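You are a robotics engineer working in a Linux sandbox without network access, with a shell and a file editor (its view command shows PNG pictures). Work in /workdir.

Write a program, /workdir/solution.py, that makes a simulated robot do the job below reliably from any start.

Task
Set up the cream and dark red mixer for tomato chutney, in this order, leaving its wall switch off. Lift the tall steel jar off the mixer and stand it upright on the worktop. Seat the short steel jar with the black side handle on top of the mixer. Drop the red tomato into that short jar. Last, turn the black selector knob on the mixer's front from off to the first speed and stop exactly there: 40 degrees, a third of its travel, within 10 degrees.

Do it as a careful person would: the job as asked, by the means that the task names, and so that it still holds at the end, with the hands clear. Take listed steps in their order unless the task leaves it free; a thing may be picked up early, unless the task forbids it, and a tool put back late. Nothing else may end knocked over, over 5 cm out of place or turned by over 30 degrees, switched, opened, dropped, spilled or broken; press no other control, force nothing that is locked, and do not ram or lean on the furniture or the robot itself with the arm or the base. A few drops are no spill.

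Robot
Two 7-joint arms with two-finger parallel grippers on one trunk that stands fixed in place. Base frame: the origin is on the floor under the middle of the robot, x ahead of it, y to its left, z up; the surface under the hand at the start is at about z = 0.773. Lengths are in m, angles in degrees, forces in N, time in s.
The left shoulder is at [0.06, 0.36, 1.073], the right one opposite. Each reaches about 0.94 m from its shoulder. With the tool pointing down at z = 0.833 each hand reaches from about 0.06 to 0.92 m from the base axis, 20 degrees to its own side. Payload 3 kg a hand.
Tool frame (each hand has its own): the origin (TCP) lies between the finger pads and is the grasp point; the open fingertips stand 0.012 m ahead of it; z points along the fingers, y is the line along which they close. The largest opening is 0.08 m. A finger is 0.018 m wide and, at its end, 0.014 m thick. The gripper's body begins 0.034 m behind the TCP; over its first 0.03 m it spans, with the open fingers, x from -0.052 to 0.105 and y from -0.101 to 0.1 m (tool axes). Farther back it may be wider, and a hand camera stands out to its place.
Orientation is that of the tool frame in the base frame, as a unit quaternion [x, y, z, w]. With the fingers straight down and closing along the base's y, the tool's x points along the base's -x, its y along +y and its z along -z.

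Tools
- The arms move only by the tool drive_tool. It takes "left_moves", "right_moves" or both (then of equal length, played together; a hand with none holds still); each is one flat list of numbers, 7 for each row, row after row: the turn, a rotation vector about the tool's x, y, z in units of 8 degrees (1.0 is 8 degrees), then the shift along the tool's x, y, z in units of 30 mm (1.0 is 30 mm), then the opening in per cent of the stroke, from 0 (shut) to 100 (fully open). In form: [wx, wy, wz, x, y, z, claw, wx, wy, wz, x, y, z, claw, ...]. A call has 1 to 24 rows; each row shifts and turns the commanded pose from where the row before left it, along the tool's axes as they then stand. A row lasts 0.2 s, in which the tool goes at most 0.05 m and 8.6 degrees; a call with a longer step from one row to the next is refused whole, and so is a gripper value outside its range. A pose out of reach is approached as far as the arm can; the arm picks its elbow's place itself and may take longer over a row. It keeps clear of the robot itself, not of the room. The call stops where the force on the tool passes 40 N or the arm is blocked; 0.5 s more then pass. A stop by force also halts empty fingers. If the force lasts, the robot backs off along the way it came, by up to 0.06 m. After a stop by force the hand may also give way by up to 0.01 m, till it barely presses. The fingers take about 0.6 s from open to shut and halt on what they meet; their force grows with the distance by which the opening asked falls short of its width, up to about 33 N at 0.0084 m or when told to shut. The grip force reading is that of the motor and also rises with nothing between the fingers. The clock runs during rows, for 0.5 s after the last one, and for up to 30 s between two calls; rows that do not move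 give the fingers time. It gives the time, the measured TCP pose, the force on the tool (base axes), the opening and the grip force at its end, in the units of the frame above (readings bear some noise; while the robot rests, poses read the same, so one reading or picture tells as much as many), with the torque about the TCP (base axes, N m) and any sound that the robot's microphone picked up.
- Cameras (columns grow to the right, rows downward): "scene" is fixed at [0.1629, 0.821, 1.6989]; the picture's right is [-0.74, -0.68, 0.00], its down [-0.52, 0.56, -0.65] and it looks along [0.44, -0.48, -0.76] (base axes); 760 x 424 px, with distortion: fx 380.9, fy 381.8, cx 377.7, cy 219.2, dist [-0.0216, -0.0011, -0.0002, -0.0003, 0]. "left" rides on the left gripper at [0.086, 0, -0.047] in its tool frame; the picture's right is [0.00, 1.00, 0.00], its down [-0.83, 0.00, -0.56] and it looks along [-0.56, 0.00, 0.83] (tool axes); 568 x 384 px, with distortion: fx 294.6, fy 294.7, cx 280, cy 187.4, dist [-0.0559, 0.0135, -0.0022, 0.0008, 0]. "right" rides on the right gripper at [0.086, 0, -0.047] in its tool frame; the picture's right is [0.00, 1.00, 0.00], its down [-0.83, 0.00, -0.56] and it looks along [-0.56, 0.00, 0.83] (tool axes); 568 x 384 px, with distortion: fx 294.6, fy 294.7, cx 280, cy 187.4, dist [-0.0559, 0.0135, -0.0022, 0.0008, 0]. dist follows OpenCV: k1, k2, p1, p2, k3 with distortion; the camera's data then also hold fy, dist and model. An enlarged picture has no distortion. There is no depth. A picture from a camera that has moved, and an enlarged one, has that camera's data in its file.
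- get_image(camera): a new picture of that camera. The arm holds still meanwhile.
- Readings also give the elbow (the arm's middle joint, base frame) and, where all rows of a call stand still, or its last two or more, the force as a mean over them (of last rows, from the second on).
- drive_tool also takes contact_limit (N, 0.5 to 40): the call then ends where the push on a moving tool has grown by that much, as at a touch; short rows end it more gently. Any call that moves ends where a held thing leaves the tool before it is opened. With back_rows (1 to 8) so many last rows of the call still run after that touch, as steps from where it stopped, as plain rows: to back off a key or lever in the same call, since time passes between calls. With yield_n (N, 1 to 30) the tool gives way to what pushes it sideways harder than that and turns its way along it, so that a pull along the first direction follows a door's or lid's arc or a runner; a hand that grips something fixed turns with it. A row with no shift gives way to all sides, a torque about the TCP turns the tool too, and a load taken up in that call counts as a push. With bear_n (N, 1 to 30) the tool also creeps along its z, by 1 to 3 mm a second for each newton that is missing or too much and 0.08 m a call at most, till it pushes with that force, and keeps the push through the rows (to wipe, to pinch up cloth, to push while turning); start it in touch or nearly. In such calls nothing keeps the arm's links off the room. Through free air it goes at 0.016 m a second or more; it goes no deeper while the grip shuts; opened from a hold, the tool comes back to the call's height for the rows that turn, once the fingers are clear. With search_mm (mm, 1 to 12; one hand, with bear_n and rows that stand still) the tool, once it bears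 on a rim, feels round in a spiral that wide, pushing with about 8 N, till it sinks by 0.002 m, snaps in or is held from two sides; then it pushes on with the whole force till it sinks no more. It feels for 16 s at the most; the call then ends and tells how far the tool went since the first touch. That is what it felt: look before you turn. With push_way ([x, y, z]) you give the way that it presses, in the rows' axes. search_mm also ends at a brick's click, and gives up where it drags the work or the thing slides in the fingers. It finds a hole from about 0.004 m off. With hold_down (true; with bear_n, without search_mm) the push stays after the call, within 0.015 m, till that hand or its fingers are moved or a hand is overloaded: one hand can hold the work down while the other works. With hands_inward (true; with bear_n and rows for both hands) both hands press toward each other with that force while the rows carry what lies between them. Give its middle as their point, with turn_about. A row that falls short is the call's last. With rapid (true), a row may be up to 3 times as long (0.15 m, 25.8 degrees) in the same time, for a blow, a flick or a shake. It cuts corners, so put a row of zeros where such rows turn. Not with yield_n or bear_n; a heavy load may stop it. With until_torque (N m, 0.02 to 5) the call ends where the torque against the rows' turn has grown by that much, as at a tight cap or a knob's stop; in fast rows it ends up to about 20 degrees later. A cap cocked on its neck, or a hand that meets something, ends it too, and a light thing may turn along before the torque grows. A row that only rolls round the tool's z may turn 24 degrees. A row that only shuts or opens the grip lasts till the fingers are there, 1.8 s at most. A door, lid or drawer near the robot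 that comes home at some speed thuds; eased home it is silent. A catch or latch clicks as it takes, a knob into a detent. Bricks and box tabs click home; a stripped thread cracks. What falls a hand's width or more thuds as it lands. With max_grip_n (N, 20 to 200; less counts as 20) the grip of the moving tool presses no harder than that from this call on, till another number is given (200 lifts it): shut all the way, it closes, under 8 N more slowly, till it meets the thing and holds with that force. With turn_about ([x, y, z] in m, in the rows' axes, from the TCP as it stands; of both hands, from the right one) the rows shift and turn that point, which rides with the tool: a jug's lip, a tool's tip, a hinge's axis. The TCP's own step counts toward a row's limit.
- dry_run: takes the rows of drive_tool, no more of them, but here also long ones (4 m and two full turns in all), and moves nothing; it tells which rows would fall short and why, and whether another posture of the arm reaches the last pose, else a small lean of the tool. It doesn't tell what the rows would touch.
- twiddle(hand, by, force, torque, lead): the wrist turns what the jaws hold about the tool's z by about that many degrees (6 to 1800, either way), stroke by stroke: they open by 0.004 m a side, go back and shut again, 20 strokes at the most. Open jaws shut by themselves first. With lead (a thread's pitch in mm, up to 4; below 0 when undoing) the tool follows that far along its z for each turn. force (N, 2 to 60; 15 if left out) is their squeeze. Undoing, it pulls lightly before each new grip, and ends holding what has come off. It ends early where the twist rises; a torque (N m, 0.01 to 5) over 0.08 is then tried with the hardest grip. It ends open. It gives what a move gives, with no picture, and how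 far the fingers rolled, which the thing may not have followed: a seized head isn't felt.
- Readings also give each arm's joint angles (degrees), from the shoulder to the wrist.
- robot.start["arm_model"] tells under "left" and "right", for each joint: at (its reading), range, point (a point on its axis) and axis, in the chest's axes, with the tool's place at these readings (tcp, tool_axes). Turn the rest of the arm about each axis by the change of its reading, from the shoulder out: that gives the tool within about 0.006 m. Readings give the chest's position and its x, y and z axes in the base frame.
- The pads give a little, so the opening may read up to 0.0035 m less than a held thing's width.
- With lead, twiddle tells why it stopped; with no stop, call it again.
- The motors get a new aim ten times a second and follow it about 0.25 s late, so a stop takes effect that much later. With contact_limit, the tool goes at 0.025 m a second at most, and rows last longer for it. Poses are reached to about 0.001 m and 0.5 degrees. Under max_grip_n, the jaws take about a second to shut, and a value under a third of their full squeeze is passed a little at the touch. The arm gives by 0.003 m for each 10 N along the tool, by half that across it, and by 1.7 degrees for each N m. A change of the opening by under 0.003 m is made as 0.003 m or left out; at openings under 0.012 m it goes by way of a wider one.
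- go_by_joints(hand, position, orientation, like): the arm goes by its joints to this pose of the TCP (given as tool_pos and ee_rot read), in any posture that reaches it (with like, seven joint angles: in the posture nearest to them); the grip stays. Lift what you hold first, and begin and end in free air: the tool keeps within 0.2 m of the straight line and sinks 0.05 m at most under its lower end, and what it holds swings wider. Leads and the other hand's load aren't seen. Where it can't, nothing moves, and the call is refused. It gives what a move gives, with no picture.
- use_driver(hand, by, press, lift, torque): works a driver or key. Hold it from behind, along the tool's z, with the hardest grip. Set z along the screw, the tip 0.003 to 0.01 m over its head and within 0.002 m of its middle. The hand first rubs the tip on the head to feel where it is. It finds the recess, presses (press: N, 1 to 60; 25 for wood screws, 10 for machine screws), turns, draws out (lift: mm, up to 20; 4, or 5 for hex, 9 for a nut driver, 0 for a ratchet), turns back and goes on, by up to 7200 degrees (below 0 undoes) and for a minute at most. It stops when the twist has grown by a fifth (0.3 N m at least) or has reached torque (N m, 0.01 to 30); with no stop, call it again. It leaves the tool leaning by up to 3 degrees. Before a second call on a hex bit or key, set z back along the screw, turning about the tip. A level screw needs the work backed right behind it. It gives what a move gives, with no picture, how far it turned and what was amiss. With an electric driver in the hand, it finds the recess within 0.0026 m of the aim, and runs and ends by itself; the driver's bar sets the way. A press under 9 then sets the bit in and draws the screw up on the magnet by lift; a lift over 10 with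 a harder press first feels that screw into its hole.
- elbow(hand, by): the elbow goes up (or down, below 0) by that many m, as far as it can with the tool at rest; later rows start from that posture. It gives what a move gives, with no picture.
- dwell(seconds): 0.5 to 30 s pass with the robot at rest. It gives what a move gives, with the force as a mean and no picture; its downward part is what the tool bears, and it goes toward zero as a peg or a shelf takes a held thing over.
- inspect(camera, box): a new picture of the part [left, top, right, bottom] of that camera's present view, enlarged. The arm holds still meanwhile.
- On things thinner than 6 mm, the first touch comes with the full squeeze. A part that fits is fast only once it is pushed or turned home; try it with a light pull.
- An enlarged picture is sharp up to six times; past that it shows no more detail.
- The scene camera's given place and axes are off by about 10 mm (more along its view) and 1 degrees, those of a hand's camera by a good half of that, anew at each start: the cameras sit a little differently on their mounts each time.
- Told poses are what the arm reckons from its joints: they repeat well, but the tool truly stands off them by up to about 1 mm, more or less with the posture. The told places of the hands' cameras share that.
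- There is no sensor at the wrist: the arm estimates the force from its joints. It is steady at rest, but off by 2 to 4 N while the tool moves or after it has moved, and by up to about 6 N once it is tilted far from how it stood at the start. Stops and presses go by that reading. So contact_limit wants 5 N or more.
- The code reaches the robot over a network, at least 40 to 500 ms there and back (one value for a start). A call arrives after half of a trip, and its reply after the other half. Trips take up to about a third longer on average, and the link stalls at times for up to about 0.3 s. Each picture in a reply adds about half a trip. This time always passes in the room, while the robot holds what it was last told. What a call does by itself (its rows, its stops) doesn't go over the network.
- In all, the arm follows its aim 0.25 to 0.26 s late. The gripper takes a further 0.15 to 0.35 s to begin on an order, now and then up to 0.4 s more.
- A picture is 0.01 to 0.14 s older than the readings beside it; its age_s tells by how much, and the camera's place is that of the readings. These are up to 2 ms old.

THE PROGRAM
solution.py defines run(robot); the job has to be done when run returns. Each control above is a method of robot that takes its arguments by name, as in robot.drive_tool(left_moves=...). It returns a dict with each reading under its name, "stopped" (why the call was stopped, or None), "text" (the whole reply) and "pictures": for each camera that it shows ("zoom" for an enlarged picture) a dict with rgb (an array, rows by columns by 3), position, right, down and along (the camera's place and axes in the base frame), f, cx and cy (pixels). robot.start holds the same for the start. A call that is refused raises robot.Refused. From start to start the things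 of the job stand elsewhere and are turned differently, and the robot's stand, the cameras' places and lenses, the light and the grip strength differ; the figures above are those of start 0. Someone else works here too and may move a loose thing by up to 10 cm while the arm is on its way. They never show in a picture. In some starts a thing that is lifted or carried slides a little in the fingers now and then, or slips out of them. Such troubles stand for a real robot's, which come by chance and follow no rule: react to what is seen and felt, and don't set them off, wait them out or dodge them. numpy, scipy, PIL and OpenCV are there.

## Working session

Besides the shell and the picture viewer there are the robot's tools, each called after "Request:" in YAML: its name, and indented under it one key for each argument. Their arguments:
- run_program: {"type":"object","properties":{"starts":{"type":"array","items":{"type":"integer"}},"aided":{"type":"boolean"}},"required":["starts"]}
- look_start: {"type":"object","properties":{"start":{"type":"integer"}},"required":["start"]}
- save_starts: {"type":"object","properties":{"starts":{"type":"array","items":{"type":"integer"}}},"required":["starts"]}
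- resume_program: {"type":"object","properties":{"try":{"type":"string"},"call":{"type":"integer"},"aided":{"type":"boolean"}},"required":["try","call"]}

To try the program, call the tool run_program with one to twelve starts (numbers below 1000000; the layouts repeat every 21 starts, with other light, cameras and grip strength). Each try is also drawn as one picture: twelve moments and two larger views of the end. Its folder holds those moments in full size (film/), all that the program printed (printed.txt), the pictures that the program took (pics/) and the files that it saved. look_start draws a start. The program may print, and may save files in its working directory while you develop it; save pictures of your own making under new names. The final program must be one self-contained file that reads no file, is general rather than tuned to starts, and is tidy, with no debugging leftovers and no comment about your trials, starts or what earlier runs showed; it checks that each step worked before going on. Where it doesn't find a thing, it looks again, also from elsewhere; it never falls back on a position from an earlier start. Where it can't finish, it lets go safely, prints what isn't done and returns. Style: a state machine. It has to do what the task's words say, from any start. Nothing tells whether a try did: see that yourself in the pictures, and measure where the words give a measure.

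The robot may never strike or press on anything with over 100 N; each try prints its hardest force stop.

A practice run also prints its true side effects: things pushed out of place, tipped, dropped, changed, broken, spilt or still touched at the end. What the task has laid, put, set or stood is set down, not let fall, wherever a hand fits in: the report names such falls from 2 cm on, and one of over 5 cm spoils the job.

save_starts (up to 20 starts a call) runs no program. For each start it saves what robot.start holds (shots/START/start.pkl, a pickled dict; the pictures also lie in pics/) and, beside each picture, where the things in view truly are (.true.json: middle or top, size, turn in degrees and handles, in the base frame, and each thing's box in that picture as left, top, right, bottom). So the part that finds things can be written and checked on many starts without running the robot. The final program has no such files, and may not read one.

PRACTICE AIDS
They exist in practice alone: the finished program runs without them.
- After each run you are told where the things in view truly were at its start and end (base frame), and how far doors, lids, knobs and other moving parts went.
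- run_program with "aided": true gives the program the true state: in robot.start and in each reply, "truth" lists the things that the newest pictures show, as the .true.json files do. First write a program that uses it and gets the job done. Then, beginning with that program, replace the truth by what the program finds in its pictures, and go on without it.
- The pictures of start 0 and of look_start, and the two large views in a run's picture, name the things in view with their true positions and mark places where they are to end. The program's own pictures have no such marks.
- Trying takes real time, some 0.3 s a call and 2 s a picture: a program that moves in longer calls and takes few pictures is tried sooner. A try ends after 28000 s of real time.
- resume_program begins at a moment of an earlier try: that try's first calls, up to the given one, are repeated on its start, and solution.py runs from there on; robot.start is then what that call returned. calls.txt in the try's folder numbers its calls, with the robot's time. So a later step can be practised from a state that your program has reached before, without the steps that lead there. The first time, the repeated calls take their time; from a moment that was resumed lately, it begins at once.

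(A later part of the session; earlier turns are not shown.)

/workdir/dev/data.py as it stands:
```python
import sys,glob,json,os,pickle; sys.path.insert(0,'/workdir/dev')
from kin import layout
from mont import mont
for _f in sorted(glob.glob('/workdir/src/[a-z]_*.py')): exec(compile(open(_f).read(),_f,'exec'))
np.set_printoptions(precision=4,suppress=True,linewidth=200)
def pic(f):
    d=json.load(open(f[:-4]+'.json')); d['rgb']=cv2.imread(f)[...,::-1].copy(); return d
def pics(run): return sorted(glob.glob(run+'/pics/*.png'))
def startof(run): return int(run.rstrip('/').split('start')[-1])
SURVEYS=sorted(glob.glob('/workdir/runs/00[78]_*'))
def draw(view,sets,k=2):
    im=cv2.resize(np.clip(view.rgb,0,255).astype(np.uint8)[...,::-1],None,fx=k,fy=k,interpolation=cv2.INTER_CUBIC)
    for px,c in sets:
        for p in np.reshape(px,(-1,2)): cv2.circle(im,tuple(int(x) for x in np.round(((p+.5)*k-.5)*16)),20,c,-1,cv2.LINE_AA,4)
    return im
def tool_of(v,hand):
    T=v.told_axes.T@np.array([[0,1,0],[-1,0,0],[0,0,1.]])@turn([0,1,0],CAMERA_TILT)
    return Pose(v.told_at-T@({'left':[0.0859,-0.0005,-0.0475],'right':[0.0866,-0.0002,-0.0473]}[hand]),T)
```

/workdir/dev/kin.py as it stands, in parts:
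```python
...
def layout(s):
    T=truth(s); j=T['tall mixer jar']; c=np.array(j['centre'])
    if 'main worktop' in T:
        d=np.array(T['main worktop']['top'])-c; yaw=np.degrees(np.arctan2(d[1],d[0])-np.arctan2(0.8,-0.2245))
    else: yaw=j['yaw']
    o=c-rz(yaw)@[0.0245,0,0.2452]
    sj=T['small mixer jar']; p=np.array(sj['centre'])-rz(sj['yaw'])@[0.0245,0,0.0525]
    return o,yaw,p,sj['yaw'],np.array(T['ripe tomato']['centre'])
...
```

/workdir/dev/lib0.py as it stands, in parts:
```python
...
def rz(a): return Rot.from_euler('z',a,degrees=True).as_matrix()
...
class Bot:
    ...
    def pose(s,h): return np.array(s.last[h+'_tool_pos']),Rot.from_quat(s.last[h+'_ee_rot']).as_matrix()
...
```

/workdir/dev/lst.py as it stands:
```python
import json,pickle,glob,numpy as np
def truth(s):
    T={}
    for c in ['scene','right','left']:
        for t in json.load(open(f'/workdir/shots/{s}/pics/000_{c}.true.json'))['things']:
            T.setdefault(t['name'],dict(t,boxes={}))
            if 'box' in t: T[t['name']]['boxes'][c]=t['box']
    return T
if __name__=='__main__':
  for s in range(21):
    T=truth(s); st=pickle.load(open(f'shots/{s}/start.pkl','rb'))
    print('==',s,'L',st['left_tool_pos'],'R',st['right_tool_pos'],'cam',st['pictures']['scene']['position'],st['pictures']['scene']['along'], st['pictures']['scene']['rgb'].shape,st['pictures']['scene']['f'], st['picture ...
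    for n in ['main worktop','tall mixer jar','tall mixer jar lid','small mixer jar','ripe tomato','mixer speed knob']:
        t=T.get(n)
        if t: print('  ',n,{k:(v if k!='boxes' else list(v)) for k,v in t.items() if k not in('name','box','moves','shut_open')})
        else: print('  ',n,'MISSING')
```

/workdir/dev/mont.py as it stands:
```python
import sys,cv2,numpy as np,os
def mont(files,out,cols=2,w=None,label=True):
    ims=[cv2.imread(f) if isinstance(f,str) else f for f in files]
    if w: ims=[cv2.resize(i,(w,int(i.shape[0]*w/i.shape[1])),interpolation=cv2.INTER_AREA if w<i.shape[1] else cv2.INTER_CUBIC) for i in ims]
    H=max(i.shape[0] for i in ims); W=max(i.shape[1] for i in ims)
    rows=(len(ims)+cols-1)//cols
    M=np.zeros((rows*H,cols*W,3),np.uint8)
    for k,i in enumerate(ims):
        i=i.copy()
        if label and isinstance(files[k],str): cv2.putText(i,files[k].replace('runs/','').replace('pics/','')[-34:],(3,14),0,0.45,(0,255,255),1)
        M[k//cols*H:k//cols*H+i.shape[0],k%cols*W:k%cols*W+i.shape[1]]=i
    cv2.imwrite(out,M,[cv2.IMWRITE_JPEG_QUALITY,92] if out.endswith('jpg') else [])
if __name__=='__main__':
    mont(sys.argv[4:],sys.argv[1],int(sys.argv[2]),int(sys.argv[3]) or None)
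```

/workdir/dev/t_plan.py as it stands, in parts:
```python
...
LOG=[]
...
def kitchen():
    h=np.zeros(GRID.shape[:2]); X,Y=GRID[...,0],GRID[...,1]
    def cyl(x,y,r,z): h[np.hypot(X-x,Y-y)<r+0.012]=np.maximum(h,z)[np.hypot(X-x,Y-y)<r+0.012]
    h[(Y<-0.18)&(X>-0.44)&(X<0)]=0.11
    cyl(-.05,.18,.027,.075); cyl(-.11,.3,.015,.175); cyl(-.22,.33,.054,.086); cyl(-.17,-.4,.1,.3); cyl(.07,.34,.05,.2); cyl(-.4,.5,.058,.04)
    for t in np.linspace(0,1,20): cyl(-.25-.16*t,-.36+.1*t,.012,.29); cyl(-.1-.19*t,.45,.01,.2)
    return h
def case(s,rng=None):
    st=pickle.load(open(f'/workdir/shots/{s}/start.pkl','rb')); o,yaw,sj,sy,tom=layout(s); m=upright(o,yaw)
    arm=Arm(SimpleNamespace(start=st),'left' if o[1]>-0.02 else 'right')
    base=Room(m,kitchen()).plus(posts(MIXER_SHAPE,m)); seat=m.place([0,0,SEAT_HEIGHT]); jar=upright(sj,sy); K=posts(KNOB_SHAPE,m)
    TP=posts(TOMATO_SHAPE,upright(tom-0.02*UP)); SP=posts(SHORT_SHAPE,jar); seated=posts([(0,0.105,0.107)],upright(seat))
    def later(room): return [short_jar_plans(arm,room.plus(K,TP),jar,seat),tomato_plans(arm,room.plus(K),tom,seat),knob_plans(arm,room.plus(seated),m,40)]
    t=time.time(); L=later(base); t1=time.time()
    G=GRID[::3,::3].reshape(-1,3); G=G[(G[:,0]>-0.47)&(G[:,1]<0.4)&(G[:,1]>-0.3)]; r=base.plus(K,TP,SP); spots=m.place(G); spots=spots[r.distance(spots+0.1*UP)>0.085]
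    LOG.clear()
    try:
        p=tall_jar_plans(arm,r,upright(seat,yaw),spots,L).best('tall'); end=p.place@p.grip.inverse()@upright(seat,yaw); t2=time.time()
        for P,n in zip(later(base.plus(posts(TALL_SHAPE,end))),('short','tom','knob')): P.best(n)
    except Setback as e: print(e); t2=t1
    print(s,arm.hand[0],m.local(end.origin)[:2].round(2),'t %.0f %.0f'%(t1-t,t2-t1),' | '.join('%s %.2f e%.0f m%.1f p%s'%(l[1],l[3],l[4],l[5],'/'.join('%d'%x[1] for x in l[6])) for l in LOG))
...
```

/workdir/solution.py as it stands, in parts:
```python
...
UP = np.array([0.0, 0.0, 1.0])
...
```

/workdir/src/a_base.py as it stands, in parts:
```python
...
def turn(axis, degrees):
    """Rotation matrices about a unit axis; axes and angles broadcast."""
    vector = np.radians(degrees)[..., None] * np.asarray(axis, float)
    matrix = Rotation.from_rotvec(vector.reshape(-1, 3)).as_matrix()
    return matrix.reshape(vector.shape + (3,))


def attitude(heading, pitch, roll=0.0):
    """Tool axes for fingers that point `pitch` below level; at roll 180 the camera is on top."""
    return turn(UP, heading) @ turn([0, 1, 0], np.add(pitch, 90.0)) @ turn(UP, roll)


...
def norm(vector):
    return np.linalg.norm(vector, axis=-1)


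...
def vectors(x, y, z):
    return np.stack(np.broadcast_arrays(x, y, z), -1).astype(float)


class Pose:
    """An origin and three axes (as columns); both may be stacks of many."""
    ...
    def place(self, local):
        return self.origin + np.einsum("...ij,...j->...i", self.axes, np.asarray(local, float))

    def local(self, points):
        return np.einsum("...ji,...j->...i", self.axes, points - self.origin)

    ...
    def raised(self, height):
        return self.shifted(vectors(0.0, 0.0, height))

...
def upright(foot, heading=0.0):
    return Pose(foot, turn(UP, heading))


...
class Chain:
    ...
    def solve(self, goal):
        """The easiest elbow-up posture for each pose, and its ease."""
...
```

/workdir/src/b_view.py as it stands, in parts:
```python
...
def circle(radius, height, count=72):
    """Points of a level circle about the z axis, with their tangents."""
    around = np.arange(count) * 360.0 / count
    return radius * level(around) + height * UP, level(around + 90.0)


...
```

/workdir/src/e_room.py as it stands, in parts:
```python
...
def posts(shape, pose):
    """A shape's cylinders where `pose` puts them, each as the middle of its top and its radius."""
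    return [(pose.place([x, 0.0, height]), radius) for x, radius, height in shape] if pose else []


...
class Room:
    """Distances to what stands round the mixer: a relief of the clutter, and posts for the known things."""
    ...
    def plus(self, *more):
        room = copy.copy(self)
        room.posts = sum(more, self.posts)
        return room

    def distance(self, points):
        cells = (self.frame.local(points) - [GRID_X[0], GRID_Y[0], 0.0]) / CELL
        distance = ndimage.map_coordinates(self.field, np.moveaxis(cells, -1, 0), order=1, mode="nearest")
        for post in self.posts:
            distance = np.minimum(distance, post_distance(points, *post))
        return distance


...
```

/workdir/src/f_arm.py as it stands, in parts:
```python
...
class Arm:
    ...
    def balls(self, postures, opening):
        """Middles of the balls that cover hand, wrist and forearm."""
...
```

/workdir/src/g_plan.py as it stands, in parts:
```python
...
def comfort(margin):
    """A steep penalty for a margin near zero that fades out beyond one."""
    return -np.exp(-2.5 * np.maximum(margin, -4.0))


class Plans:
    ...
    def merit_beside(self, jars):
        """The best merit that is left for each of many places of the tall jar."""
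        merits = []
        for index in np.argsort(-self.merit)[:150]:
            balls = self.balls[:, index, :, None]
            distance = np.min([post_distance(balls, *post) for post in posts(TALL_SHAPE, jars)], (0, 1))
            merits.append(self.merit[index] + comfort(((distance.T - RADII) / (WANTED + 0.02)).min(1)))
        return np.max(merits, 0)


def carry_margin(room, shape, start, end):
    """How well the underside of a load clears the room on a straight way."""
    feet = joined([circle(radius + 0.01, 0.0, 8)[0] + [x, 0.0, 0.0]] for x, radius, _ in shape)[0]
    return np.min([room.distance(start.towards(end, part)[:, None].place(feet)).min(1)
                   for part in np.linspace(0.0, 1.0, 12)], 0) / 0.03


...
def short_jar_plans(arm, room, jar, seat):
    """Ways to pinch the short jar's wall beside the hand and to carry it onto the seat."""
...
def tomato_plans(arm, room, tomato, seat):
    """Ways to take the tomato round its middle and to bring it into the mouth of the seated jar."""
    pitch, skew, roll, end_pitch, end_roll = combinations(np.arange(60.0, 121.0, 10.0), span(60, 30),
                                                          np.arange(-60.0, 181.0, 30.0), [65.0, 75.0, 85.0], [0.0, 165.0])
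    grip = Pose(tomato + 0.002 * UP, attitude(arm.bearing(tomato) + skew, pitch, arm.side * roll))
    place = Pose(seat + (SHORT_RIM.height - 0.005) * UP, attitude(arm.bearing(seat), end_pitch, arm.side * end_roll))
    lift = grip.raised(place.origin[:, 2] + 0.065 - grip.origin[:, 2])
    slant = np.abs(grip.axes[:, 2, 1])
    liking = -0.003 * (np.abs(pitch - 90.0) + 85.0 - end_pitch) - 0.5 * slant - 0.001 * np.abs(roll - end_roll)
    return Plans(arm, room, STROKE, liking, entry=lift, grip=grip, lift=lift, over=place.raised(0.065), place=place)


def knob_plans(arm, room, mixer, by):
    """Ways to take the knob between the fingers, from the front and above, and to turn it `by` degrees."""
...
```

View /workdir/start0/pics/000_scene.png

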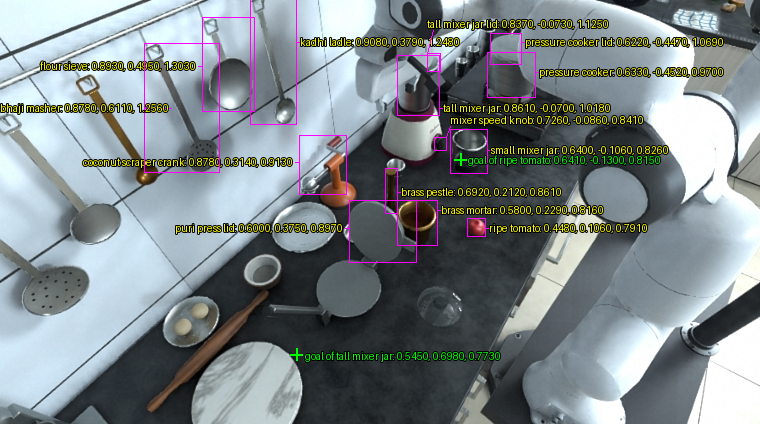

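```bash
cd /workdir && cat > dev/t_knob.py <<'E'
import builtins
builtins.trace=lambda *a:None
from data import *
exec(open('/workdir/dev/t_plan.py').read().split('import time')[1].split('def case')[0])
for s in map(int,sys.argv[1:]):
    st=pickle.load(open(f'/workdir/shots/{s}/start.pkl','rb')); o,yaw,sj,sy,tom=layout(s); m=upright(o,yaw)
    arm=Arm(SimpleNamespace(start=st),'left' if o[1]>-0.02 else 'right')
    base=Room(m,kitchen()).plus(posts(MIXER_SHAPE,m)); seat=m.place([0,0,SEAT_HEIGHT]); seated=posts([(0,0.105,0.107)],upright(seat))
    room=base.plus(seated)
    print(s,arm.hand,o,yaw)
    for roll in (0,180*arm.side):
      for pitch in (20,30,40,50,60,70,80):
        out=[]
        for a in (-20,20):
            g=Pose(m.place(KNOB),turn(m.axes[:,0],a)@attitude(yaw,pitch,roll)); q,e=arm.chain.solve(g)
            mg=(room.distance(arm.balls(q,0.055))-RADII)/WANTED
            out.append('%s e%.0f m%.1f b%d'%(np.degrees(q).round(),e,mg.min(),mg.argmin()))
        print('  ',roll,pitch,*out)
E
python3 dev/t_knob.py 0 4 1; python3 -c "
import pickle; st=pickle.load(open('/workdir/shots/0/start.pkl','rb')); print(st['arm_model']['right']['range'])"; cat runs/018_start4/log.txt | tail -30 | cut -c1-250
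```

```text
0 right [ 0.8367 -0.0729  0.7728] 6.689676828354559
   0 20 [  46.   42.  -21.  109.  164.   38. -209.] e-90 m-0.5 b12 [  24.   39.   -0.  108. -164.   39. -167.] e-90 m-0.7 b16
   0 30 [  79.   78.  -60.   87.  164.   -3. -110.] e-90 m0.1 b16 [  19.   40.    3.  102. -164.   24. -168.] e-90 m0.2 b16
   0 40 [  25.   40.   -1.  102. -109.   27.  107.] e12 m0.8 b16 [ 23.  47.  -0. 114.  -0. -33.  26.] e-33 m0.4 b21
   0 50 [ 24.  40.  -1. 101. -86.  26.  86.] e26 m0.6 b14 [   6.   47.   13.   87. -148.   -5. -198.] e-5 m0.5 b21
   0 60 [ 25.  40.  -1. 100. -62.  29.  66.] e29 m0.0 b14 [ 25.  41.   4. 103.  70.   4. -44.] e4 m0.0 b14
   0 70 [ 26.  41.  -0.  96. -43.  37.  49.] e37 m-0.5 b14 [ 23.  39.   1. 104.  45.  16. -21.] e16 m-0.5 b14
   0 80 [ 27.  44.  -0.  89. -30.  48.  39.] e48 m-1.1 b14 [ 21.  40.   0.  99.  34.  30. -12.] e30 m-1.1 b14
   -180.0 20 [  29.   40.   -3.  107. -141.   42.  -41.] e23 m0.8 b0 [  35.   56.   -9.  113.   15.  -33. -154.] e-90 m-1.8 b3
   -180.0 30 [  26.   40.   -0.  104. -128.   34.  -55.] e34 m0.2 b16 [  27.   51.   -2.  113.    8.  -33. -158.] e-90 m-0.4 b2
   -180.0 40 [  24.   40.   -0.  102. -109.   27.  -73.] e27 m-0.7 b16 [  22.   47.    1.  114.    1.  -33. -156.] e-33 m-0.7 b16
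   -180.0 50 [ 24.  40.  -0. 101. -86.  26. -94.] e26 m-1.5 b16 [ 28.  43.   0.  93. 126.   1.  83.] e1 m-1.5 b16
   -180.0 60 [  25.   40.   -0.  100.  -62.   29. -114.] e29 m-2.4 b16 [   8.   42.   20.  109.   31.   -4. -194.] e-4 m-2.4 b16
   -180.0 70 [  26.   41.   -0.   96.  -44.   37. -130.] e37 m-3.1 b16 [  13.   40.   11.  105.   30.   12. -191.] e12 m-3.1 b16
   -180.0 80 [  26.   44.    0.   89.  -30.   48. -141.] e48 m-3.9 b16 [  19.   40.    2.   99.   32.   30. -190.] e19 m-3.9 b16
4 right [ 0.8855 -0.3521  0.7728] 0.18467274712565498
   0 20 [   0.   38.    2.  111.  164.   40. -209.] e-90 m-0.4 b16 [   2.   38.   -2.  111. -164.   40. -152.] e-90 m-0.4 b16
   0 30 [  34.   46.  -34.  101.  164.   20. -186.] e-90 m-1.1 b0 [   0.   39.   -0.  104.  157.   26. -142.] e7 m0.0 b16
   0 40 [ 30.  51. -27. 114.  17. -28.  -7.] e-28 m0.8 b16 [   2.   39.    0.  100.  136.   16. -121.] e16 m0.8 b16
   0 50 [   8.   40.  -12.  101. -100.    8.   91.] e8 m0.6 b14 [  3.  39.   0. 101. 104.  13. -89.] e13 m0.6 b14
   0 60 [  0.  39.  -1. 104. -70.  17.  59.] e17 m0.0 b14 [  2.  39.   0. 104.  72.  17. -59.] e17 m0.0 b14
   0 70 [  2.  39.  -1. 102. -47.  26.  39.] e26 m-0.5 b14 [  0.  39.  -0. 102.  48.  26. -38.] e26 m-0.5 b14
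   0 80 [  3.  41.  -0.  96. -33.  39.  27.] e39 m-1.1 b14 [ -2.  41.  -1.  96.  34.  38. -27.] e38 m-1.1 b14
   -180.0 20 [  15.   55.  -11.  115.   13.  -33. -194.] e-90 m-1.8 b1 [ -11.   55.    8.  115.  -11.  -33. -164.] e-90 m-1.8 b1
   -180.0 30 [   1.   39.   -0.  104. -156.   26.  -39.] e8 m0.2 b16 [  0.  39.   0. 104. 157.  26.  38.] e7 m0.2 b16
   -180.0 40 [  -0.   39.   -0.  101. -135.   17.  -60.] e17 m-0.7 b16 [  2.  39.   0. 100. 136.  16.  59.] e16 m-0.7 b16
   -180.0 50 [  -2.   39.   -0.  102. -103.   14.  -92.] e14 m-1.5 b16 [  3.  39.   0. 101. 104.  13.  91.] e13 m-1.5 b16
   -180.0 60 [  -1.   39.   -0.  104.  -71.   17. -121.] e17 m-2.4 b16 [ -31.   45.   33.  111.   11.    2. -198.] e2 m-2.4 b16
   -180.0 70 [   1.   39.   -0.  102.  -48.   26. -141.] e26 m-3.1 b16 [  -8.   39.    9.  103.   39.   23. -209.] e-90 m-3.0 b16
   -180.0 80 [   3.   41.    0.   96.  -34.   39. -153.] e39 m-3.9 b16 [  -3.   41.    2.   96.   32.   38. -206.] e3 m-3.9 b16
1 right [ 0.8165 -0.0756  0.7698] -3.3111105627508928
   0 20 [  46.   42.  -16.  107. -120.   43. -209.] e-90 m-0.9 b16 [  29.   39.   -0.  110. -145.   44. -177.] e19 m-0.7 b16
   0 30 [ 88.  81. -59. 109.  47.  -6.  18.] e-6 m0.0 b16 [  26.   38.   -0.  106. -146.   29. -179.] e18 m0.0 b16
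   0 40 [ 29.  39.  -0. 104. -95.  37. 106.] e13 m0.8 b16 [  23.   39.   -0.  100. -145.   15. -182.] e15 m0.8 b16
   0 50 [ 31.  40.  -4. 102. -75.  34.  89.] e30 m0.6 b14 [  20.   42.    0.   94. -134.    1. -196.] e1 m0.5 b21
   0 60 [ 29.  40.  -0.  99. -58.  37.  73.] e37 m0.0 b14 [ 23.  40.   8. 110.  46.  -8. -11.] e-8 m0.0 b14
   0 70 [ 29.  42.  -0.  95. -41.  44.  59.] e44 m-0.5 b14 [ 27.  38.   1. 108.  41.   8.  -5.] e8 m-0.5 b14
   0 80 [ 29.  45.  -0.  87. -28.  53.  49.] e53 m-1.1 b14 [ 25.  39.  -0. 104.  34.  23.  -0.] e23 m-1.1 b14
   -180.0 20 [  32.   40.   -1.  108. -124.   49.  -48.] e40 m0.8 b0 [  29.   39.   -1.  110. -145.   43.    3.] e19 m0.8 b2
   -180.0 30 [  30.   40.   -0.  106. -112.   42.  -60.] e42 m0.2 b16 [  26.   38.   -0.  106. -146.   29.    1.] e18 m0.2 b16
   -180.0 40 [ 29.  39.  -0. 104. -96.  37. -74.] e37 m-0.7 b16 [  23.   39.    0.  100. -145.   15.   -2.] e15 m-0.7 b16
   -180.0 50 [ 29.  39.  -0. 102. -77.  35. -91.] e35 m-1.5 b16 [  19.   42.    1.   95. -134.    1.  -17.] e1 m-1.5 b16
   -180.0 60 [  29.   40.   -0.   99.  -58.   37. -107.] e37 m-2.4 b16 [ 14.  41.   3. 106. -65.  -6. -90.] e-6 m-2.4 b16
   -180.0 70 [  29.   42.   -0.   95.  -41.   44. -121.] e44 m-3.1 b16 [  22.   38.    5.  109.   32.    6. -179.] e6 m-3.1 b16
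   -180.0 80 [  29.   45.    0.   87.  -28.   53. -131.] e53 m-3.9 b16 [  24.   39.    1.  104.   33.   22. -180.] e22 m-3.9 b16
[[-164.0, 164.0], [-99.0, 99.0], [-164.0, 164.0], [6.0, 174.0], [-164.0, 164.0], [-33.0, 179.0], [-209.0, 119.0]]
    {'name': 'small mixer jar', 'centre': [0.893, -0.327, 0.986], 'size': [0.156, 0.103, 0.105], 'yaw': 70.0, 'tilt': 0, 'foot_top_z': [0.933, 1.038]}
go t 96.9 p [ 0.5854 -0.3516  1.1529] err [ 0.1982  1.7472 -0.4   ] [-0.3  0.  -0.1] F [-0.2, 1.3, 1.9] T [-0.05, 0.09, 0.11] w 0.0799 g 0.1 q [72.7, -39.0, -60.1, 128.0, -45.3, 59.3, -147.7] None ['stops so far: 1, the hardest at 40 N']
[21.4128]
joints t 101.8 p [ 0.6392 -0.3149  1.0542] err [-0.0007  0.2264 -0.3171] [-0.   0.1 -0.1] F [0.4, 0.3, 3.3] T [-0.08, 0.41, -0.01] w 0.0799 g 0.1 q [10.0, -2.8, -5.8, 134.3, -31.0, 21.6, 27.6] None ['stops so far: 1, the hardest at 40 N']
jaw t 103.4 p [ 0.6392 -0.3149  1.0542] err [-0.0007  0.2264 -0.3171] [-0.   0.1 -0.1] F [0.4, 0.2, 3.4] T [-0.07, 0.42, 0.0] w 0.0551 g 0.1 q [10.0, -2.8, -5.8, 134.3, -31.0, 21.6, 27.6] None ['stops so far: 1, the hardest at 40 N']
go t 105.0 p [ 0.7179 -0.3311  0.9459] err [-16.3007  12.5993  53.4279] [-3.9  0.   1.8] F [-0.9, 0.9, 2.8] T [-0.12, -0.03, -0.09] w 0.0551 g 0.0 q [-2.8, 20.1, 2.7, 121.7, -33.7, 9.6, 29.5] stopped in row 5 (right hand): the force on the tool passe
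go t 106.8 p [ 0.7218 -0.3351  0.9436] err [-42.4007  17.6224 102.3   ] [-2.9 -0.7  1.6] F [-0.8, -1.8, 3.3] T [0.19, 0.05, 0.3] w 0.0551 g 0.0 q [-0.6, 20.9, 0.0, 120.9, -36.4, 9.2, 32.1] stopped in row 4 (right hand): the force on the tool changed 
jaw t 108.8 p [ 0.7213 -0.3346  0.9438] err [-0.5  0.5  0.2] [0.1 0.2 0.1] F [0.0, -0.7, 6.1] T [0.33, 0.34, -0.06] w 0.0 g 31.7 q [-0.6, 20.8, 0.1, 120.9, -36.3, 9.5, 32.0] None ['stops so far: 2, the hardest at 55 N']
{'name': 'mixer speed knob', 'centre': [0.774, -0.353, 0.841], 'handles': [[0.764, -0.353, 0.841]], 'moves': 'turns', 'axis': [1.0, 0.0, 0.0], 'pivot': [0.785, -0.353, 0.841], 'now': 0.0, 'shut_open': [0.0, 120.0]}
go t 110.0 p [ 0.7354 -0.333   0.9358] err [-28.8007  19.7224  94.5   ] [-1.9 -0.5  1.4] F [-1.3, 0.3, 1.6] T [-0.19, -0.03, 0.06] w 0.0014 g 4.8 q [-6.3, 23.8, 6.1, 118.6, -30.6, 8.3, 27.4] stopped in row 3 (right hand): the force on the tool passed
5 0.0 None
go t 111.5 p [ 0.7591 -0.3503  0.87  ] err [-5.1007  2.4224 28.7   ] [0.4 0.3 0.5] F [-0.7, 0.2, 4.3] T [-0.22, 0.14, -0.03] w 0.0002 g 0.6 q [-9.0, 34.9, 6.8, 111.9, -30.1, 4.3, 25.7] stopped in row 3 (right hand): the force on the tool passed its l
10 0.0 None
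go t 113.2 p [ 0.7589 -0.3504  0.8701] err [-5.3007  2.3224 28.8   ] [ 2.  -0.4 -1.5] F [-4.0, 2.6, 6.1] T [-0.09, 0.17, -0.03] w 0.0 g 0.0 q [-13.7, 35.6, 11.6, 112.4, -28.5, 2.8, 22.5] stopped in row 3 (right hand): the force on the tool passed its
15 0.7 None
go t 115.1 p [ 0.7581 -0.352   0.8697] err [-6.1007  0.7224 28.4   ] [ 2.1 -0.8 -1.2] F [-4.4, 0.0, 6.1] T [-0.01, 0.11, 0.17] w 0.0 g 0.1 q [-21.9, 37.2, 19.9, 113.0, -25.8, 1.8, 18.7] stopped in row 4 (right hand): the force on the tool passed its 
20 0.6 None
go t 116.7 p [ 0.7587 -0.3526  0.8705] err [-5.5007  0.1224 29.2   ] [ 2.  -1.  -1.5] F [-4.9, 1.2, 5.7] T [0.04, -0.12, -0.13] w 0.0 g 0.0 q [-30.2, 39.8, 28.5, 113.0, -23.9, 1.8, 14.8] stopped in row 4 (right hand): the force on the tool passed its
25 1.8 None
go t 118.1 p [ 0.7599 -0.3535  0.8711] err [-4.3007 -0.7776 29.8   ] [ 3.3 -0.8 -2.8] F [-4.4, 2.9, 10.2] T [-0.21, -0.01, -0.17] w 0.0 g 0.1 q [-35.6, 42.1, 34.1, 112.6, -22.9, 2.8, 11.8] stopped in row 4 (right hand): the force on the tool passed i
30 3.0 None
go t 119.6 p [ 0.7608 -0.355   0.8711] err [-3.4007 -2.2776 29.8   ] [ 3.5 -0.8 -2.7] F [-8.1, -0.3, 9.7] T [-0.06, -0.09, -0.09] w 0.0 g 0.0 q [-41.9, 45.7, 40.7, 112.3, -21.6, 3.7, 8.9] stopped in row 4 (right hand): the force on the tool passed it
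35 6.6 None
go t 121.1 p [ 0.7607 -0.3577  0.8709] err [-3.5007 -4.9776 29.6   ] [ 4.6 -0.7 -3.2] F [-7.5, -1.8, 9.8] T [-0.19, 0.1, 0.06] w 0.0 g 0.0 q [-46.6, 49.0, 45.4, 112.1, -20.7, 4.7, 6.4] stopped in row 4 (right hand): the force on the tool passed its l
40 13.2 None
go t 122.7 p [ 0.7611 -0.3602  0.8706] err [-3.1007 -7.4776 29.3   ] [ 5.1 -0.9 -3.5] F [-7.1, -2.2, 9.6] T [-0.34, 0.13, -0.04] w 0.0 g 0.1 q [-51.0, 52.9, 49.9, 111.8, -19.9, 5.6, 4.1] stopped in row 4 (right hand): the force on the tool passed its
45 18.0 None
jaw t 125.3 p [ 0.7614 -0.3601  0.8704] err [ 0.3  0.1 -0.2] [ 0.1 -0.   0.1] F [-0.1, -1.9, 1.6] T [-0.07, 0.22, 0.31] w 0.0553 g 0.0 q [-50.9, 52.8, 49.9, 111.8, -19.8, 5.5, 4.2] None ['heard: click', 'stops so far: 11, the hardest at 216 N']
go t 127.1 p [ 0.736  -0.3443  0.8958] err [ 1.7993 -0.6007  3.3279] [-1.   0.6  1.6] F [2.2, -5.2, 9.9] T [1.0, 0.64, 0.25] w 0.0553 g 0.0 q [7.1, 28.5, -8.8, 116.9, -34.5, 6.4, 32.5] None ['stops so far: 11, the hardest at 216 N']
{'name': 'mixer speed knob', 'centre': [0.774, -0.353, 0.841], 'handles': [[0.764, -0.353, 0.841]], 'moves': 'turns', 'axis': [1.0, 0.0, 0.0], 'pivot': [0.785, -0.353, 0.841], 'now': 40.0, 'shut_open': [0.0, 120.0]}
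```

View /workdir/runs/004_start4/pics/014_zoom.png

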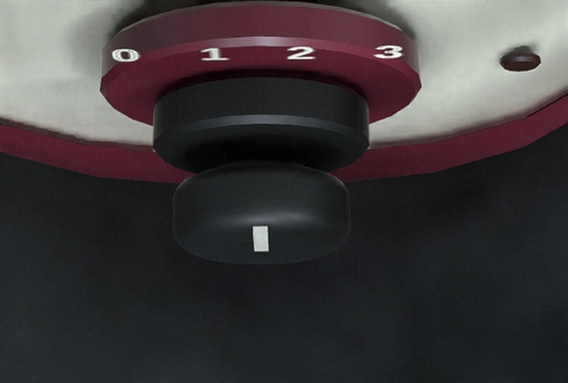

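```bash
cd /workdir && python3 - <<'E'
import re
p='src/g_plan.py'; s=open(p).read()
s=s.replace('''"""The best merit that is left for each of many places of the tall jar."""''','''"""By how much the best merit changes with the tall jar at each of many places."""''')
s=s.replace("        return np.max(merits, 0)\n","        return np.max(merits, 0) - self.merit.max()\n")
open(p,'w').write(s)
p='dev/t_plan.py'; s=open(p).read()
s=s.replace("posts([(0,0.105,0.107)],upright(seat))","posts(SHORT_SHAPE[:1],upright(seat))").replace("    LOG.clear()\n","    LOG.clear(); end=m\n")
open(p,'w').write(s)
E
(python3 dev/t_plan.py 0 1 2 3 4 5 6 7 8 9 10 > /tmp/p1.txt 2>&1 &) ; OMP_NUM_THREADS=1 python3 dev/t_plan.py 11 12 13 14 15 16 17 18 19 20 > /tmp/p2.txt 2>&1; sleep 15; cat /tmp/p1.txt /tmp/p2.txt
```

```text
/workdir/src/g_plan.py:29: RuntimeWarning: invalid value encountered in arcsin
  trace("plan", what, len(self.merit), self.merit[index], self.ease[index], self.margin[index], [(name, np.degrees(np.arcsin(-pose[index].axes[2, 2])).round(), bearing(pose[index].axes[:, 1]).round()) for name, pose in self.poses.items() if name in ('grip', 'place')])
11 r [-0.43  0.31] t 2 6 tall -0.93 e24 m3.4 p55/55 | short -0.15 e32 m2.6 p70/70 | tom -0.35 e27 m0.8 p60/65 | knob -0.57 e12 m0.6 p44
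there is no way to tom
12 r [-0.46  0.31] t 2 0 tall -1.24 e14 m4.0 p45/45 | short -0.50 e17 m1.9 p65/65 | tom -8103.13 e-90 m1.4 p90/85
Traceback (most recent call last):
  File "/workdir/dev/t_plan.py", line 27, in <module>
    for s in (map(int,sys.argv[1:]) if sys.argv[1:] else range(21)): case(s)
                                                                     ~~~~^^^
  File "/workdir/dev/t_plan.py", line 26, in case
    print(s,arm.hand[0],m.local(end.origin)[:2].round(2),'t %.0f %.0f'%(t1-t,t2-t1),' | '.join('%s %.2f e%.0f m%.1f p%s'%(l[1],l[3],l[4],l[5],'/'.join('%d'%x[1] for x in l[6])) for l in LOG))
                                                                                    ~~~~~~~~~~^^^^^^^^^^^^^^^^^^^^^^^^^^^^^^^^^^^^^^^^^^^^^^^^^^^^^^^^^^^^^^^^^^^^^^^^^^^^^^^^^^^^^^^^^^^^^^^^
  File "/workdir/dev/t_plan.py", line 26, in <genexpr>
    print(s,arm.hand[0],m.local(end.origin)[:2].round(2),'t %.0f %.0f'%(t1-t,t2-t1),' | '.join('%s %.2f e%.0f m%.1f p%s'%(l[1],l[3],l[4],l[5],'/'.join('%d'%x[1] for x in l[6])) for l in LOG))
                                                                                                                                              ~~~~~~~~^^^^^^^^^^^^^^^^^^^^^^^^^
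  File "/workdir/dev/t_plan.py", line 26, in <genexpr>
    print(s,arm.hand[0],m.local(end.origin)[:2].round(2),'t %.0f %.0f'%(t1-t,t2-t1),' | '.join('%s %.2f e%.0f m%.1f p%s'%(l[1],l[3],l[4],l[5],'/'.join('%d'%x[1] for x in l[6])) for l in LOG))
                                                                                                                                                       ~~~~^~~~~
ValueError: cannot convert float NaN to integer
```

```bash
cd /workdir && sleep 45; cat /tmp/p1.txt; python3 - <<'E'
import builtins,sys
builtins.trace=lambda *a:None
sys.path.insert(0,'dev')
from data import *
for s in range(21):
    o,yaw,sj,sy,tom=layout(s); m=upright(o,yaw)
    D=lambda p,side:norm((p-[.06,.36*side,0])[:2])
    print(s,o.round(3),'%.0f'%yaw,'DL %.2f DR %.2f'%(D(o,1),D(o,-1)),'sj',m.local(sj)[:2].round(2),'%.0f'%(sy-yaw),'tom',m.local(tom)[:2].round(2),'tomD L %.2f R %.2f'%(D(tom,1),D(tom,-1)))
E
```

```text
0 [ 0.837 -0.073  0.773] 7 DL 0.89 DR 0.83 sj [-0.2  -0.03] 84 tom [-0.37  0.22] tomD L 0.46 R 0.61
1 [ 0.817 -0.076  0.77 ] -3 DL 0.87 DR 0.81 sj [-0.36  0.08] 27 tom [-0.41 -0.05] tomD L 0.58 R 0.43
2 [ 0.773 -0.19   0.784] -4 DL 0.90 DR 0.73 sj [-0.37  0.3 ] -125 tom [-0.3   0.05] tomD L 0.64 R 0.48
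3 [ 0.835 -0.197  0.779] -2 DL 0.95 DR 0.79 sj [-0.34  0.15] 154 tom [-0.46 -0.09] tomD L 0.70 R 0.32
4 [ 0.886 -0.352  0.773] 0 DL 1.09 DR 0.83 sj [-0.41  0.22] 104 tom [-0.42 -0.06] tomD L 0.88 R 0.41
5 [ 0.822 -0.381  0.769] -5 DL 1.06 DR 0.76 sj [-0.29  0.08] 58 tom [-0.47  0.16] tomD L 0.62 R 0.36
6 [ 0.836 -0.052  0.781] 4 DL 0.88 DR 0.83 sj [-0.27 -0.07] 150 tom [-0.48  0.25] tomD L 0.34 R 0.60
7 [ 0.904 -0.367  0.773] -5 DL 1.11 DR 0.84 sj [-0.36 -0.01] -154 tom [-0.45  0.21] tomD L 0.64 R 0.48
8 [ 0.792 -0.234  0.771] -3 DL 0.94 DR 0.74 sj [-0.39  0.21] -154 tom [-0.52 -0.05] tomD L 0.65 R 0.23
9 [0.836 0.078 0.784] 5 DL 0.83 DR 0.89 sj [-0.22  0.15] 130 tom [-0.41  0.27] tomD L 0.34 R 0.75
10 [ 0.788 -0.317  0.768] -3 DL 0.99 DR 0.73 sj [-0.44  0.11] -88 tom [-0.31  0.21] tomD L 0.62 R 0.51
11 [ 0.884 -0.377  0.767] 2 DL 1.11 DR 0.82 sj [-0.33 -0.05] 127 tom [-0.49  0.12] tomD L 0.71 R 0.34
12 [ 0.895 -0.125  0.777] 4 DL 0.97 DR 0.87 sj [-0.35  0.16] -150 tom [-0.42  0.01] tomD L 0.65 R 0.47
13 [ 0.809 -0.375  0.784] -1 DL 1.05 DR 0.75 sj [-0.28  0.2 ] 176 tom [-0.37  0.06] tomD L 0.76 R 0.38
14 [ 0.807 -0.165  0.77 ] -4 DL 0.91 DR 0.77 sj [-0.26  0.06] 89 tom [-0.44  0.3 ] tomD L 0.38 R 0.62
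15 [0.874 0.042 0.784] 2 DL 0.87 DR 0.91 sj [-0.26  0.09] 94 tom [-0.36  0.34] tomD L 0.45 R 0.85
16 [ 0.87  -0.362  0.768] -1 DL 1.08 DR 0.81 sj [-0.26  0.12] -1 tom [-0.45  0.04] tomD L 0.76 R 0.37
17 [ 0.849 -0.062  0.784] 7 DL 0.89 DR 0.84 sj [-0.41  0.19] -22 tom [-0.37 -0.11] tomD L 0.72 R 0.46
18 [ 0.849 -0.14   0.783] -1 DL 0.93 DR 0.82 sj [-0.23  0.01] 64 tom [-0.42  0.32] tomD L 0.41 R 0.67
19 [ 0.818 -0.203  0.778] -2 DL 0.94 DR 0.77 sj [-0.31  0.16] -3 tom [-0.51  0.3 ] tomD L 0.36 R 0.54
20 [ 0.836 -0.008  0.783] 5 DL 0.86 DR 0.85 sj [-0.31 -0.03] -155 tom [-0.23  0.2 ] tomD L 0.56 R 0.75
```

```bash
cd /workdir && cat /tmp/p1.txt; pkill -f t_plan; python3 - <<'E'
p='src/g_plan.py'; s=open(p).read()
s=s.replace("[65.0, 75.0, 85.0], [0.0, 165.0])","[55.0, 65.0, 80.0], [0.0, 165.0])")
s=s.replace("np.degrees(np.arcsin(-pose[index].axes[2, 2])).round()","(pose[index].tilt - 90).round()")
open(p,'w').write(s)
E
export OMP_NUM_THREADS=1 OPENBLAS_NUM_THREADS=1; python3 -u dev/t_plan.py 0 1 2 3 4 5 6 7 8 9 10 > /tmp/p1.txt 2>&1 & python3 -u dev/t_plan.py 11 12 13 14 15 16 17 18 19 20 > /tmp/p2.txt 2>&1; wait; cat /tmp/p1.txt /tmp/p2.txt
```

```text
0 r [-0.46  0.34] t 2 7 tall -1.15 e33 m3.4 p55/55 | short -0.13 e31 m2.3 p75/75 | tom -0.38 e36 m0.6 p70/65 | knob -0.47 e16 m0.6 p44
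1 r [-0.46  0.31] t 2 5 tall -0.68 e41 m3.4 p55/55 | short -0.12 e30 m2.8 p80/80 | tom -0.28 e39 m0.8 p70/65 | knob -0.37 e15 m0.9 p42
2 r [-0.46  0.1 ] t 2 6 tall -1.19 e14 m2.4 p75/75 | short -0.10 e38 m1.7 p80/80 | tom -0.24 e51 m0.8 p60/80 | knob -0.65 e10 m0.6 p44
3 r [-0.46  0.31] t 2 6 tall -0.70 e33 m2.8 p65/65 | short -0.14 e27 m2.5 p85/85 | tom -0.33 e23 m0.8 p60/80 | knob -0.55 e13 m0.6 p44
4 r [-0.22  0.16] t 2 6 tall -1.92 e34 m3.0 p55/55 | short -0.22 e23 m3.5 p80/80 | tom -0.29 e33 m0.8 p70/65 | knob -0.97 e23 m0.1 p75
5 r [-0.46  0.34] t 2 5 tall -0.88 e31 m2.8 p65/65 | short -0.15 e25 m3.4 p80/80 | tom -0.32 e24 m0.8 p60/80 | knob -0.77 e12 m0.4 p46
6 r [-0.31  0.19] t 2 7 tall -1.40 e26 m3.4 p55/55 | short -0.19 e33 m1.7 p65/65 | tom -0.25 e31 m0.8 p90/65 | knob -0.62 e10 m0.6 p52
7 r [-0.43  0.34] t 2 5 tall -1.34 e26 m4.1 p45/45 | short -0.19 e30 m3.3 p65/65 | tom -0.49 e14 m0.7 p80/65 | knob -0.49 e15 m0.6 p44
8 r [-0.46  0.34] t 2 7 tall -1.23 e39 m2.4 p75/75 | short -0.24 e25 m1.0 p90/90 | tom -0.61 e10 m0.8 p60/80 | knob -0.75 e7 m0.6 p44
9 l [-0.46 -0.08] t 2 6 tall -1.24 e22 m4.1 p45/45 | short -0.17 e29 m1.8 p70/70 | tom -0.38 e29 m0.7 p60/65 | knob -0.56 e24 m0.4 p70
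10 r [-0.46  0.34] t 2 6 tall -1.07 e36 m2.4 p75/75 | short -0.23 e20 m1.6 p75/75 | tom -0.30 e36 m0.6 p80/80 | knob -0.87 e9 m0.4 p46
11 r [-0.43  0.31] t 2 6 tall -0.93 e24 m3.4 p55/55 | short -0.15 e32 m2.6 p70/70 | tom -0.35 e27 m0.8 p60/65 | knob -0.57 e12 m0.6 p44
12 r [-0.46  0.31] t 2 6 tall -1.24 e14 m4.0 p45/45 | short -0.50 e17 m1.9 p65/65 | tom -0.30 e32 m0.8 p80/55 | knob -0.40 e20 m0.6 p44
13 r [-0.46  0.34] t 2 6 tall -0.79 e24 m2.8 p65/65 | short -0.12 e29 m2.1 p90/90 | tom -0.30 e37 m0.7 p60/80 | knob -0.73 e10 m0.4 p62
14 r [-0.46  0.13] t 2 5 tall -1.14 e25 m2.4 p75/75 | short -0.13 e31 m1.5 p90/90 | tom -0.29 e37 m0.7 p70/80 | knob -0.54 e13 m0.6 p44
15 l [-0.43 -0.08] t 2 6 tall -1.80 e12 m4.1 p45/45 | short -0.40 e27 m0.9 p60/60 | tom -0.38 e27 m0.7 p80/55 | knob -0.59 e17 m0.4 p65
16 r [-0.46  0.34] t 2 6 tall -0.79 e25 m3.4 p55/55 | short -0.11 e31 m2.4 p80/80 | tom -0.36 e34 m0.7 p60/65 | knob -0.61 e15 m0.4 p62
17 r [-0.46  0.34] t 2 6 tall -1.18 e21 m3.9 p45/45 | short -0.32 e18 m1.1 p75/75 | tom -0.33 e26 m0.8 p70/65 | knob -0.42 e18 m0.6 p44
18 r [-0.46  0.16] t 2 6 tall -1.27 e32 m3.4 p55/55 | short -0.13 e32 m1.7 p75/75 | tom -0.33 e36 m0.8 p60/65 | knob -0.45 e17 m0.6 p44
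19 r [-0.46  0.04] t 2 6 tall -1.60 e11 m2.8 p65/65 | short -0.21 e32 m1.0 p80/80 | tom -0.22 e35 m0.8 p80/80 | knob -0.61 e11 m0.6 p44
there is no way to tall
20 l [0. 0.] t 2 0 tall -8.78 e-19 m4.1 p45/45
```

```bash
cd /workdir && python3 - <<'E'
import sys; sys.path.insert(0,'dev')
from lst import truth
from kin import layout,rz
import numpy as np
for s in list(range(21)):
    T=truth(s); o,yaw,*_=layout(s)
    print(s,[(n,(rz(-yaw)@(np.array(t.get('centre',t.get('top')))-o)).round(2).tolist(),t.get('size')) for n,t in T.items() if 'small' in n and 'lid' in n or 'chutney' in n or 'mortar' in n])
E
cat > dev/t_spot.py <<'E'
import builtins
builtins.trace=lambda *a:None
from data import *
exec(open('/workdir/dev/t_plan.py').read().split('import time')[1].split('def case')[0])
np.set_printoptions(precision=1,linewidth=200)
for s in map(int,sys.argv[1:]):
    st=pickle.load(open(f'/workdir/shots/{s}/start.pkl','rb')); o,yaw,sj,sy,tom=layout(s); m=upright(o,yaw)
    arm=Arm(SimpleNamespace(start=st),'left' if o[1]>-0.02 else 'right')
    base=Room(m,kitchen()).plus(posts(MIXER_SHAPE,m)); seat=m.place([0,0,SEAT_HEIGHT]); jar=upright(sj,sy); K=posts(KNOB_SHAPE,m)
    TP=posts(TOMATO_SHAPE,upright(tom-0.02*UP)); SP=posts(SHORT_SHAPE,jar); seated=posts(SHORT_SHAPE[:1],upright(seat))
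    room=base
    L=[short_jar_plans(arm,room.plus(K,TP),jar,seat),tomato_plans(arm,room.plus(K),tom,seat),knob_plans(arm,room.plus(seated),m,40)]
    xs,ys=np.arange(-.46,-.19,.06),np.arange(.36,-.13,-.04); G=vectors(xs[:,None],ys,0); ends=upright(m.place(G.reshape(-1,3)),yaw); r=base.plus(K,TP,SP)
    print(s,(ys*100).round())
    for P in L: print(np.maximum(P.merit_beside(ends),-9).reshape(G.shape[:2]))
    for x, radius, _ in TALL_SHAPE[::2]:
        girth = ends[:, None].place(circle(radius, 0.04, 12)[0] + [x, 0.0, 0.0]); print(np.maximum(comfort((r.distance(girth).min(1) - 0.012) / 0.02),-9).reshape(G.shape[:2]))
    j=upright(seat,yaw).raised(.057); print(comfort(carry_margin(r,TALL_SHAPE,j,ends.raised(.217))).reshape(G.shape[:2]))
E
python3 dev/t_spot.py 20
```

```text
0 [('brass mortar', [-0.22, 0.33, 0.04], [0.108, 0.103, 0.086])]
1 []
2 [('brass mortar', [-0.22, 0.33, 0.04], [0.108, 0.103, 0.086])]
3 [('brass mortar', [-0.22, 0.33, 0.04], [0.108, 0.103, 0.086])]
4 [('brass mortar', [-0.22, 0.33, 0.04], [0.108, 0.103, 0.086]), ('small mixer jar lid', [-0.4, 0.5, 0.02], [0.116, 0.116, 0.042])]
5 [('brass mortar', [-0.22, 0.33, 0.04], [0.108, 0.103, 0.086]), ('small mixer jar lid', [-0.4, 0.5, 0.02], [0.116, 0.116, 0.042])]
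6 [('brass mortar', [-0.22, 0.33, 0.04], [0.108, 0.103, 0.086]), ('small mixer jar lid', [-0.4, 0.5, 0.02], [0.116, 0.116, 0.042])]
7 []
8 []
9 []
10 []
11 [('brass mortar', [-0.22, 0.33, 0.04], [0.108, 0.103, 0.086])]
12 [('brass mortar', [-0.22, 0.33, 0.04], [0.108, 0.103, 0.086])]
13 [('brass mortar', [-0.22, 0.33, 0.04], [0.108, 0.103, 0.086])]
14 [('brass mortar', [-0.22, 0.33, 0.04], [0.108, 0.103, 0.086])]
15 []
16 [('small mixer jar lid', [-0.4, 0.5, 0.02], [0.116, 0.116, 0.042]), ('brass mortar', [-0.22, 0.33, 0.04], [0.108, 0.103, 0.086])]
17 []
18 [('brass mortar', [-0.22, 0.33, 0.04], [0.108, 0.103, 0.086]), ('small mixer jar lid', [-0.4, 0.5, 0.02], [0.116, 0.116, 0.042])]
19 []
20 [('brass mortar', [-0.22, 0.33, 0.04], [0.108, 0.103, 0.086]), ('small mixer jar lid', [-0.4, 0.5, 0.02], [0.116, 0.116, 0.042])]
20 [ 36.  32.  28.  24.  20.  16.  12.   8.   4.   0.  -4.  -8. -12.]
[[-0.  -0.  -0.  -0.  -0.1 -0.1 -0.1 -0.2 -0.5 -3.6 -5.2 -1.1 -0.3]
 [-0.  -0.  -0.  -0.  -0.  -0.1 -0.1 -0.4 -2.7 -9.  -9.  -5.8 -0.9]
 [-0.  -0.  -0.  -0.  -0.  -0.1 -0.1 -0.6 -5.2 -9.  -9.  -9.  -1.8]
 [-0.  -0.  -0.  -0.  -0.  -0.1 -0.1 -0.3 -1.1 -6.  -9.  -2.4 -0.8]
 [-0.  -0.  -0.  -0.  -0.  -0.  -0.1 -0.2 -0.3 -0.5 -0.4 -0.3 -0.2]]
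[[-0.  -0.1 -0.1 -0.1 -0.1 -0.2 -0.2 -0.2 -0.1 -0.  -0.  -0.  -0. ]
 [-0.1 -0.1 -0.4 -0.9 -0.5 -1.4 -1.4 -0.7 -0.2 -0.  -0.  -0.  -0. ]
 [-0.1 -0.3 -1.2 -2.3 -5.3 -7.2 -3.9 -1.3 -0.3 -0.1 -0.  -0.  -0. ]
 [-0.2 -1.5 -2.  -9.  -9.  -9.  -6.8 -2.  -0.8 -0.2 -0.  -0.  -0. ]
 [-0.2 -1.3 -9.  -9.  -9.  -9.  -8.  -2.5 -1.1 -0.1 -0.  -0.  -0. ]]
[[-0.  -0.  -0.  -0.1 -0.1 -0.2 -0.5 -0.8 -0.9 -0.7 -0.8 -0.7 -0.5]
 [-0.  -0.  -0.1 -0.2 -0.3 -0.6 -1.1 -1.3 -1.3 -1.2 -1.3 -1.1 -0.8]
 [-0.  -0.  -0.1 -0.2 -0.6 -1.5 -2.7 -2.8 -4.8 -5.3 -2.7 -2.  -1.3]
 [-0.  -0.  -0.1 -0.2 -0.7 -2.2 -4.3 -6.  -9.  -9.  -9.  -3.1 -1.7]
 [-0.  -0.  -0.1 -0.3 -0.8 -1.9 -9.  -9.  -9.  -9.  -9.  -9.  -4.3]]
[[-0.4 -0.  -0.  -0.  -0.  -0.  -0.  -0.  -0.1 -2.  -6.4 -6.3 -2.5]
 [-4.5 -0.  -0.  -0.  -0.  -0.  -0.  -0.8 -9.  -9.  -9.  -9.  -7. ]
 [-4.5 -4.5 -4.5 -0.5 -1.  -0.3 -0.2 -9.  -9.  -9.  -9.  -9.  -9. ]
 [-4.5 -4.5 -7.6 -7.6 -7.6 -7.6 -5.2 -9.  -9.  -9.  -9.  -9.  -9. ]
 [-4.5 -4.  -7.6 -4.5 -4.5 -3.9 -7.6 -0.5 -9.  -9.  -9.  -9.  -4.5]]
[[-0.  -0.  -0.  -0.  -0.  -0.  -0.  -0.  -2.3 -9.  -9.  -9.  -0.6]
 [-2.9 -4.5 -0.9 -0.1 -0.3 -0.1 -0.  -0.2 -9.  -9.  -9.  -9.  -0.8]
 [-4.5 -4.5 -4.5 -7.6 -7.6 -7.6 -0.1 -0.  -0.7 -9.  -9.  -2.1 -0.1]
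 [-4.5 -4.5 -4.5 -2.4 -7.6 -1.3 -0.  -0.  -0.  -0.1 -0.  -0.  -0. ]
 [-0.8 -4.5 -4.5 -0.6 -0.4 -0.4 -0.1 -0.4 -7.6 -9.  -7.6 -0.4 -0. ]]
[[-0.4 -0.4 -0.4 -0.4 -0.4 -0.4 -0.4 -0.4 -0.4 -0.4 -0.4 -0.4 -0.4]
 [-0.4 -0.4 -0.4 -0.4 -0.4 -0.4 -0.4 -0.4 -0.4 -0.4 -0.4 -0.4 -0.4]
 [-0.4 -0.4 -0.4 -0.4 -0.4 -0.4 -0.4 -0.4 -0.4 -0.4 -0.4 -0.4 -0.4]
 [-0.4 -0.4 -0.4 -0.4 -0.4 -0.4 -0.4 -0.4 -0.4 -0.4 -0.4 -0.4 -0.4]
 [-0.4 -0.4 -0.4 -0.4 -0.4 -0.4 -0.4 -0.4 -0.4 -0.4 -0.4 -0.4 -0.4]]
```

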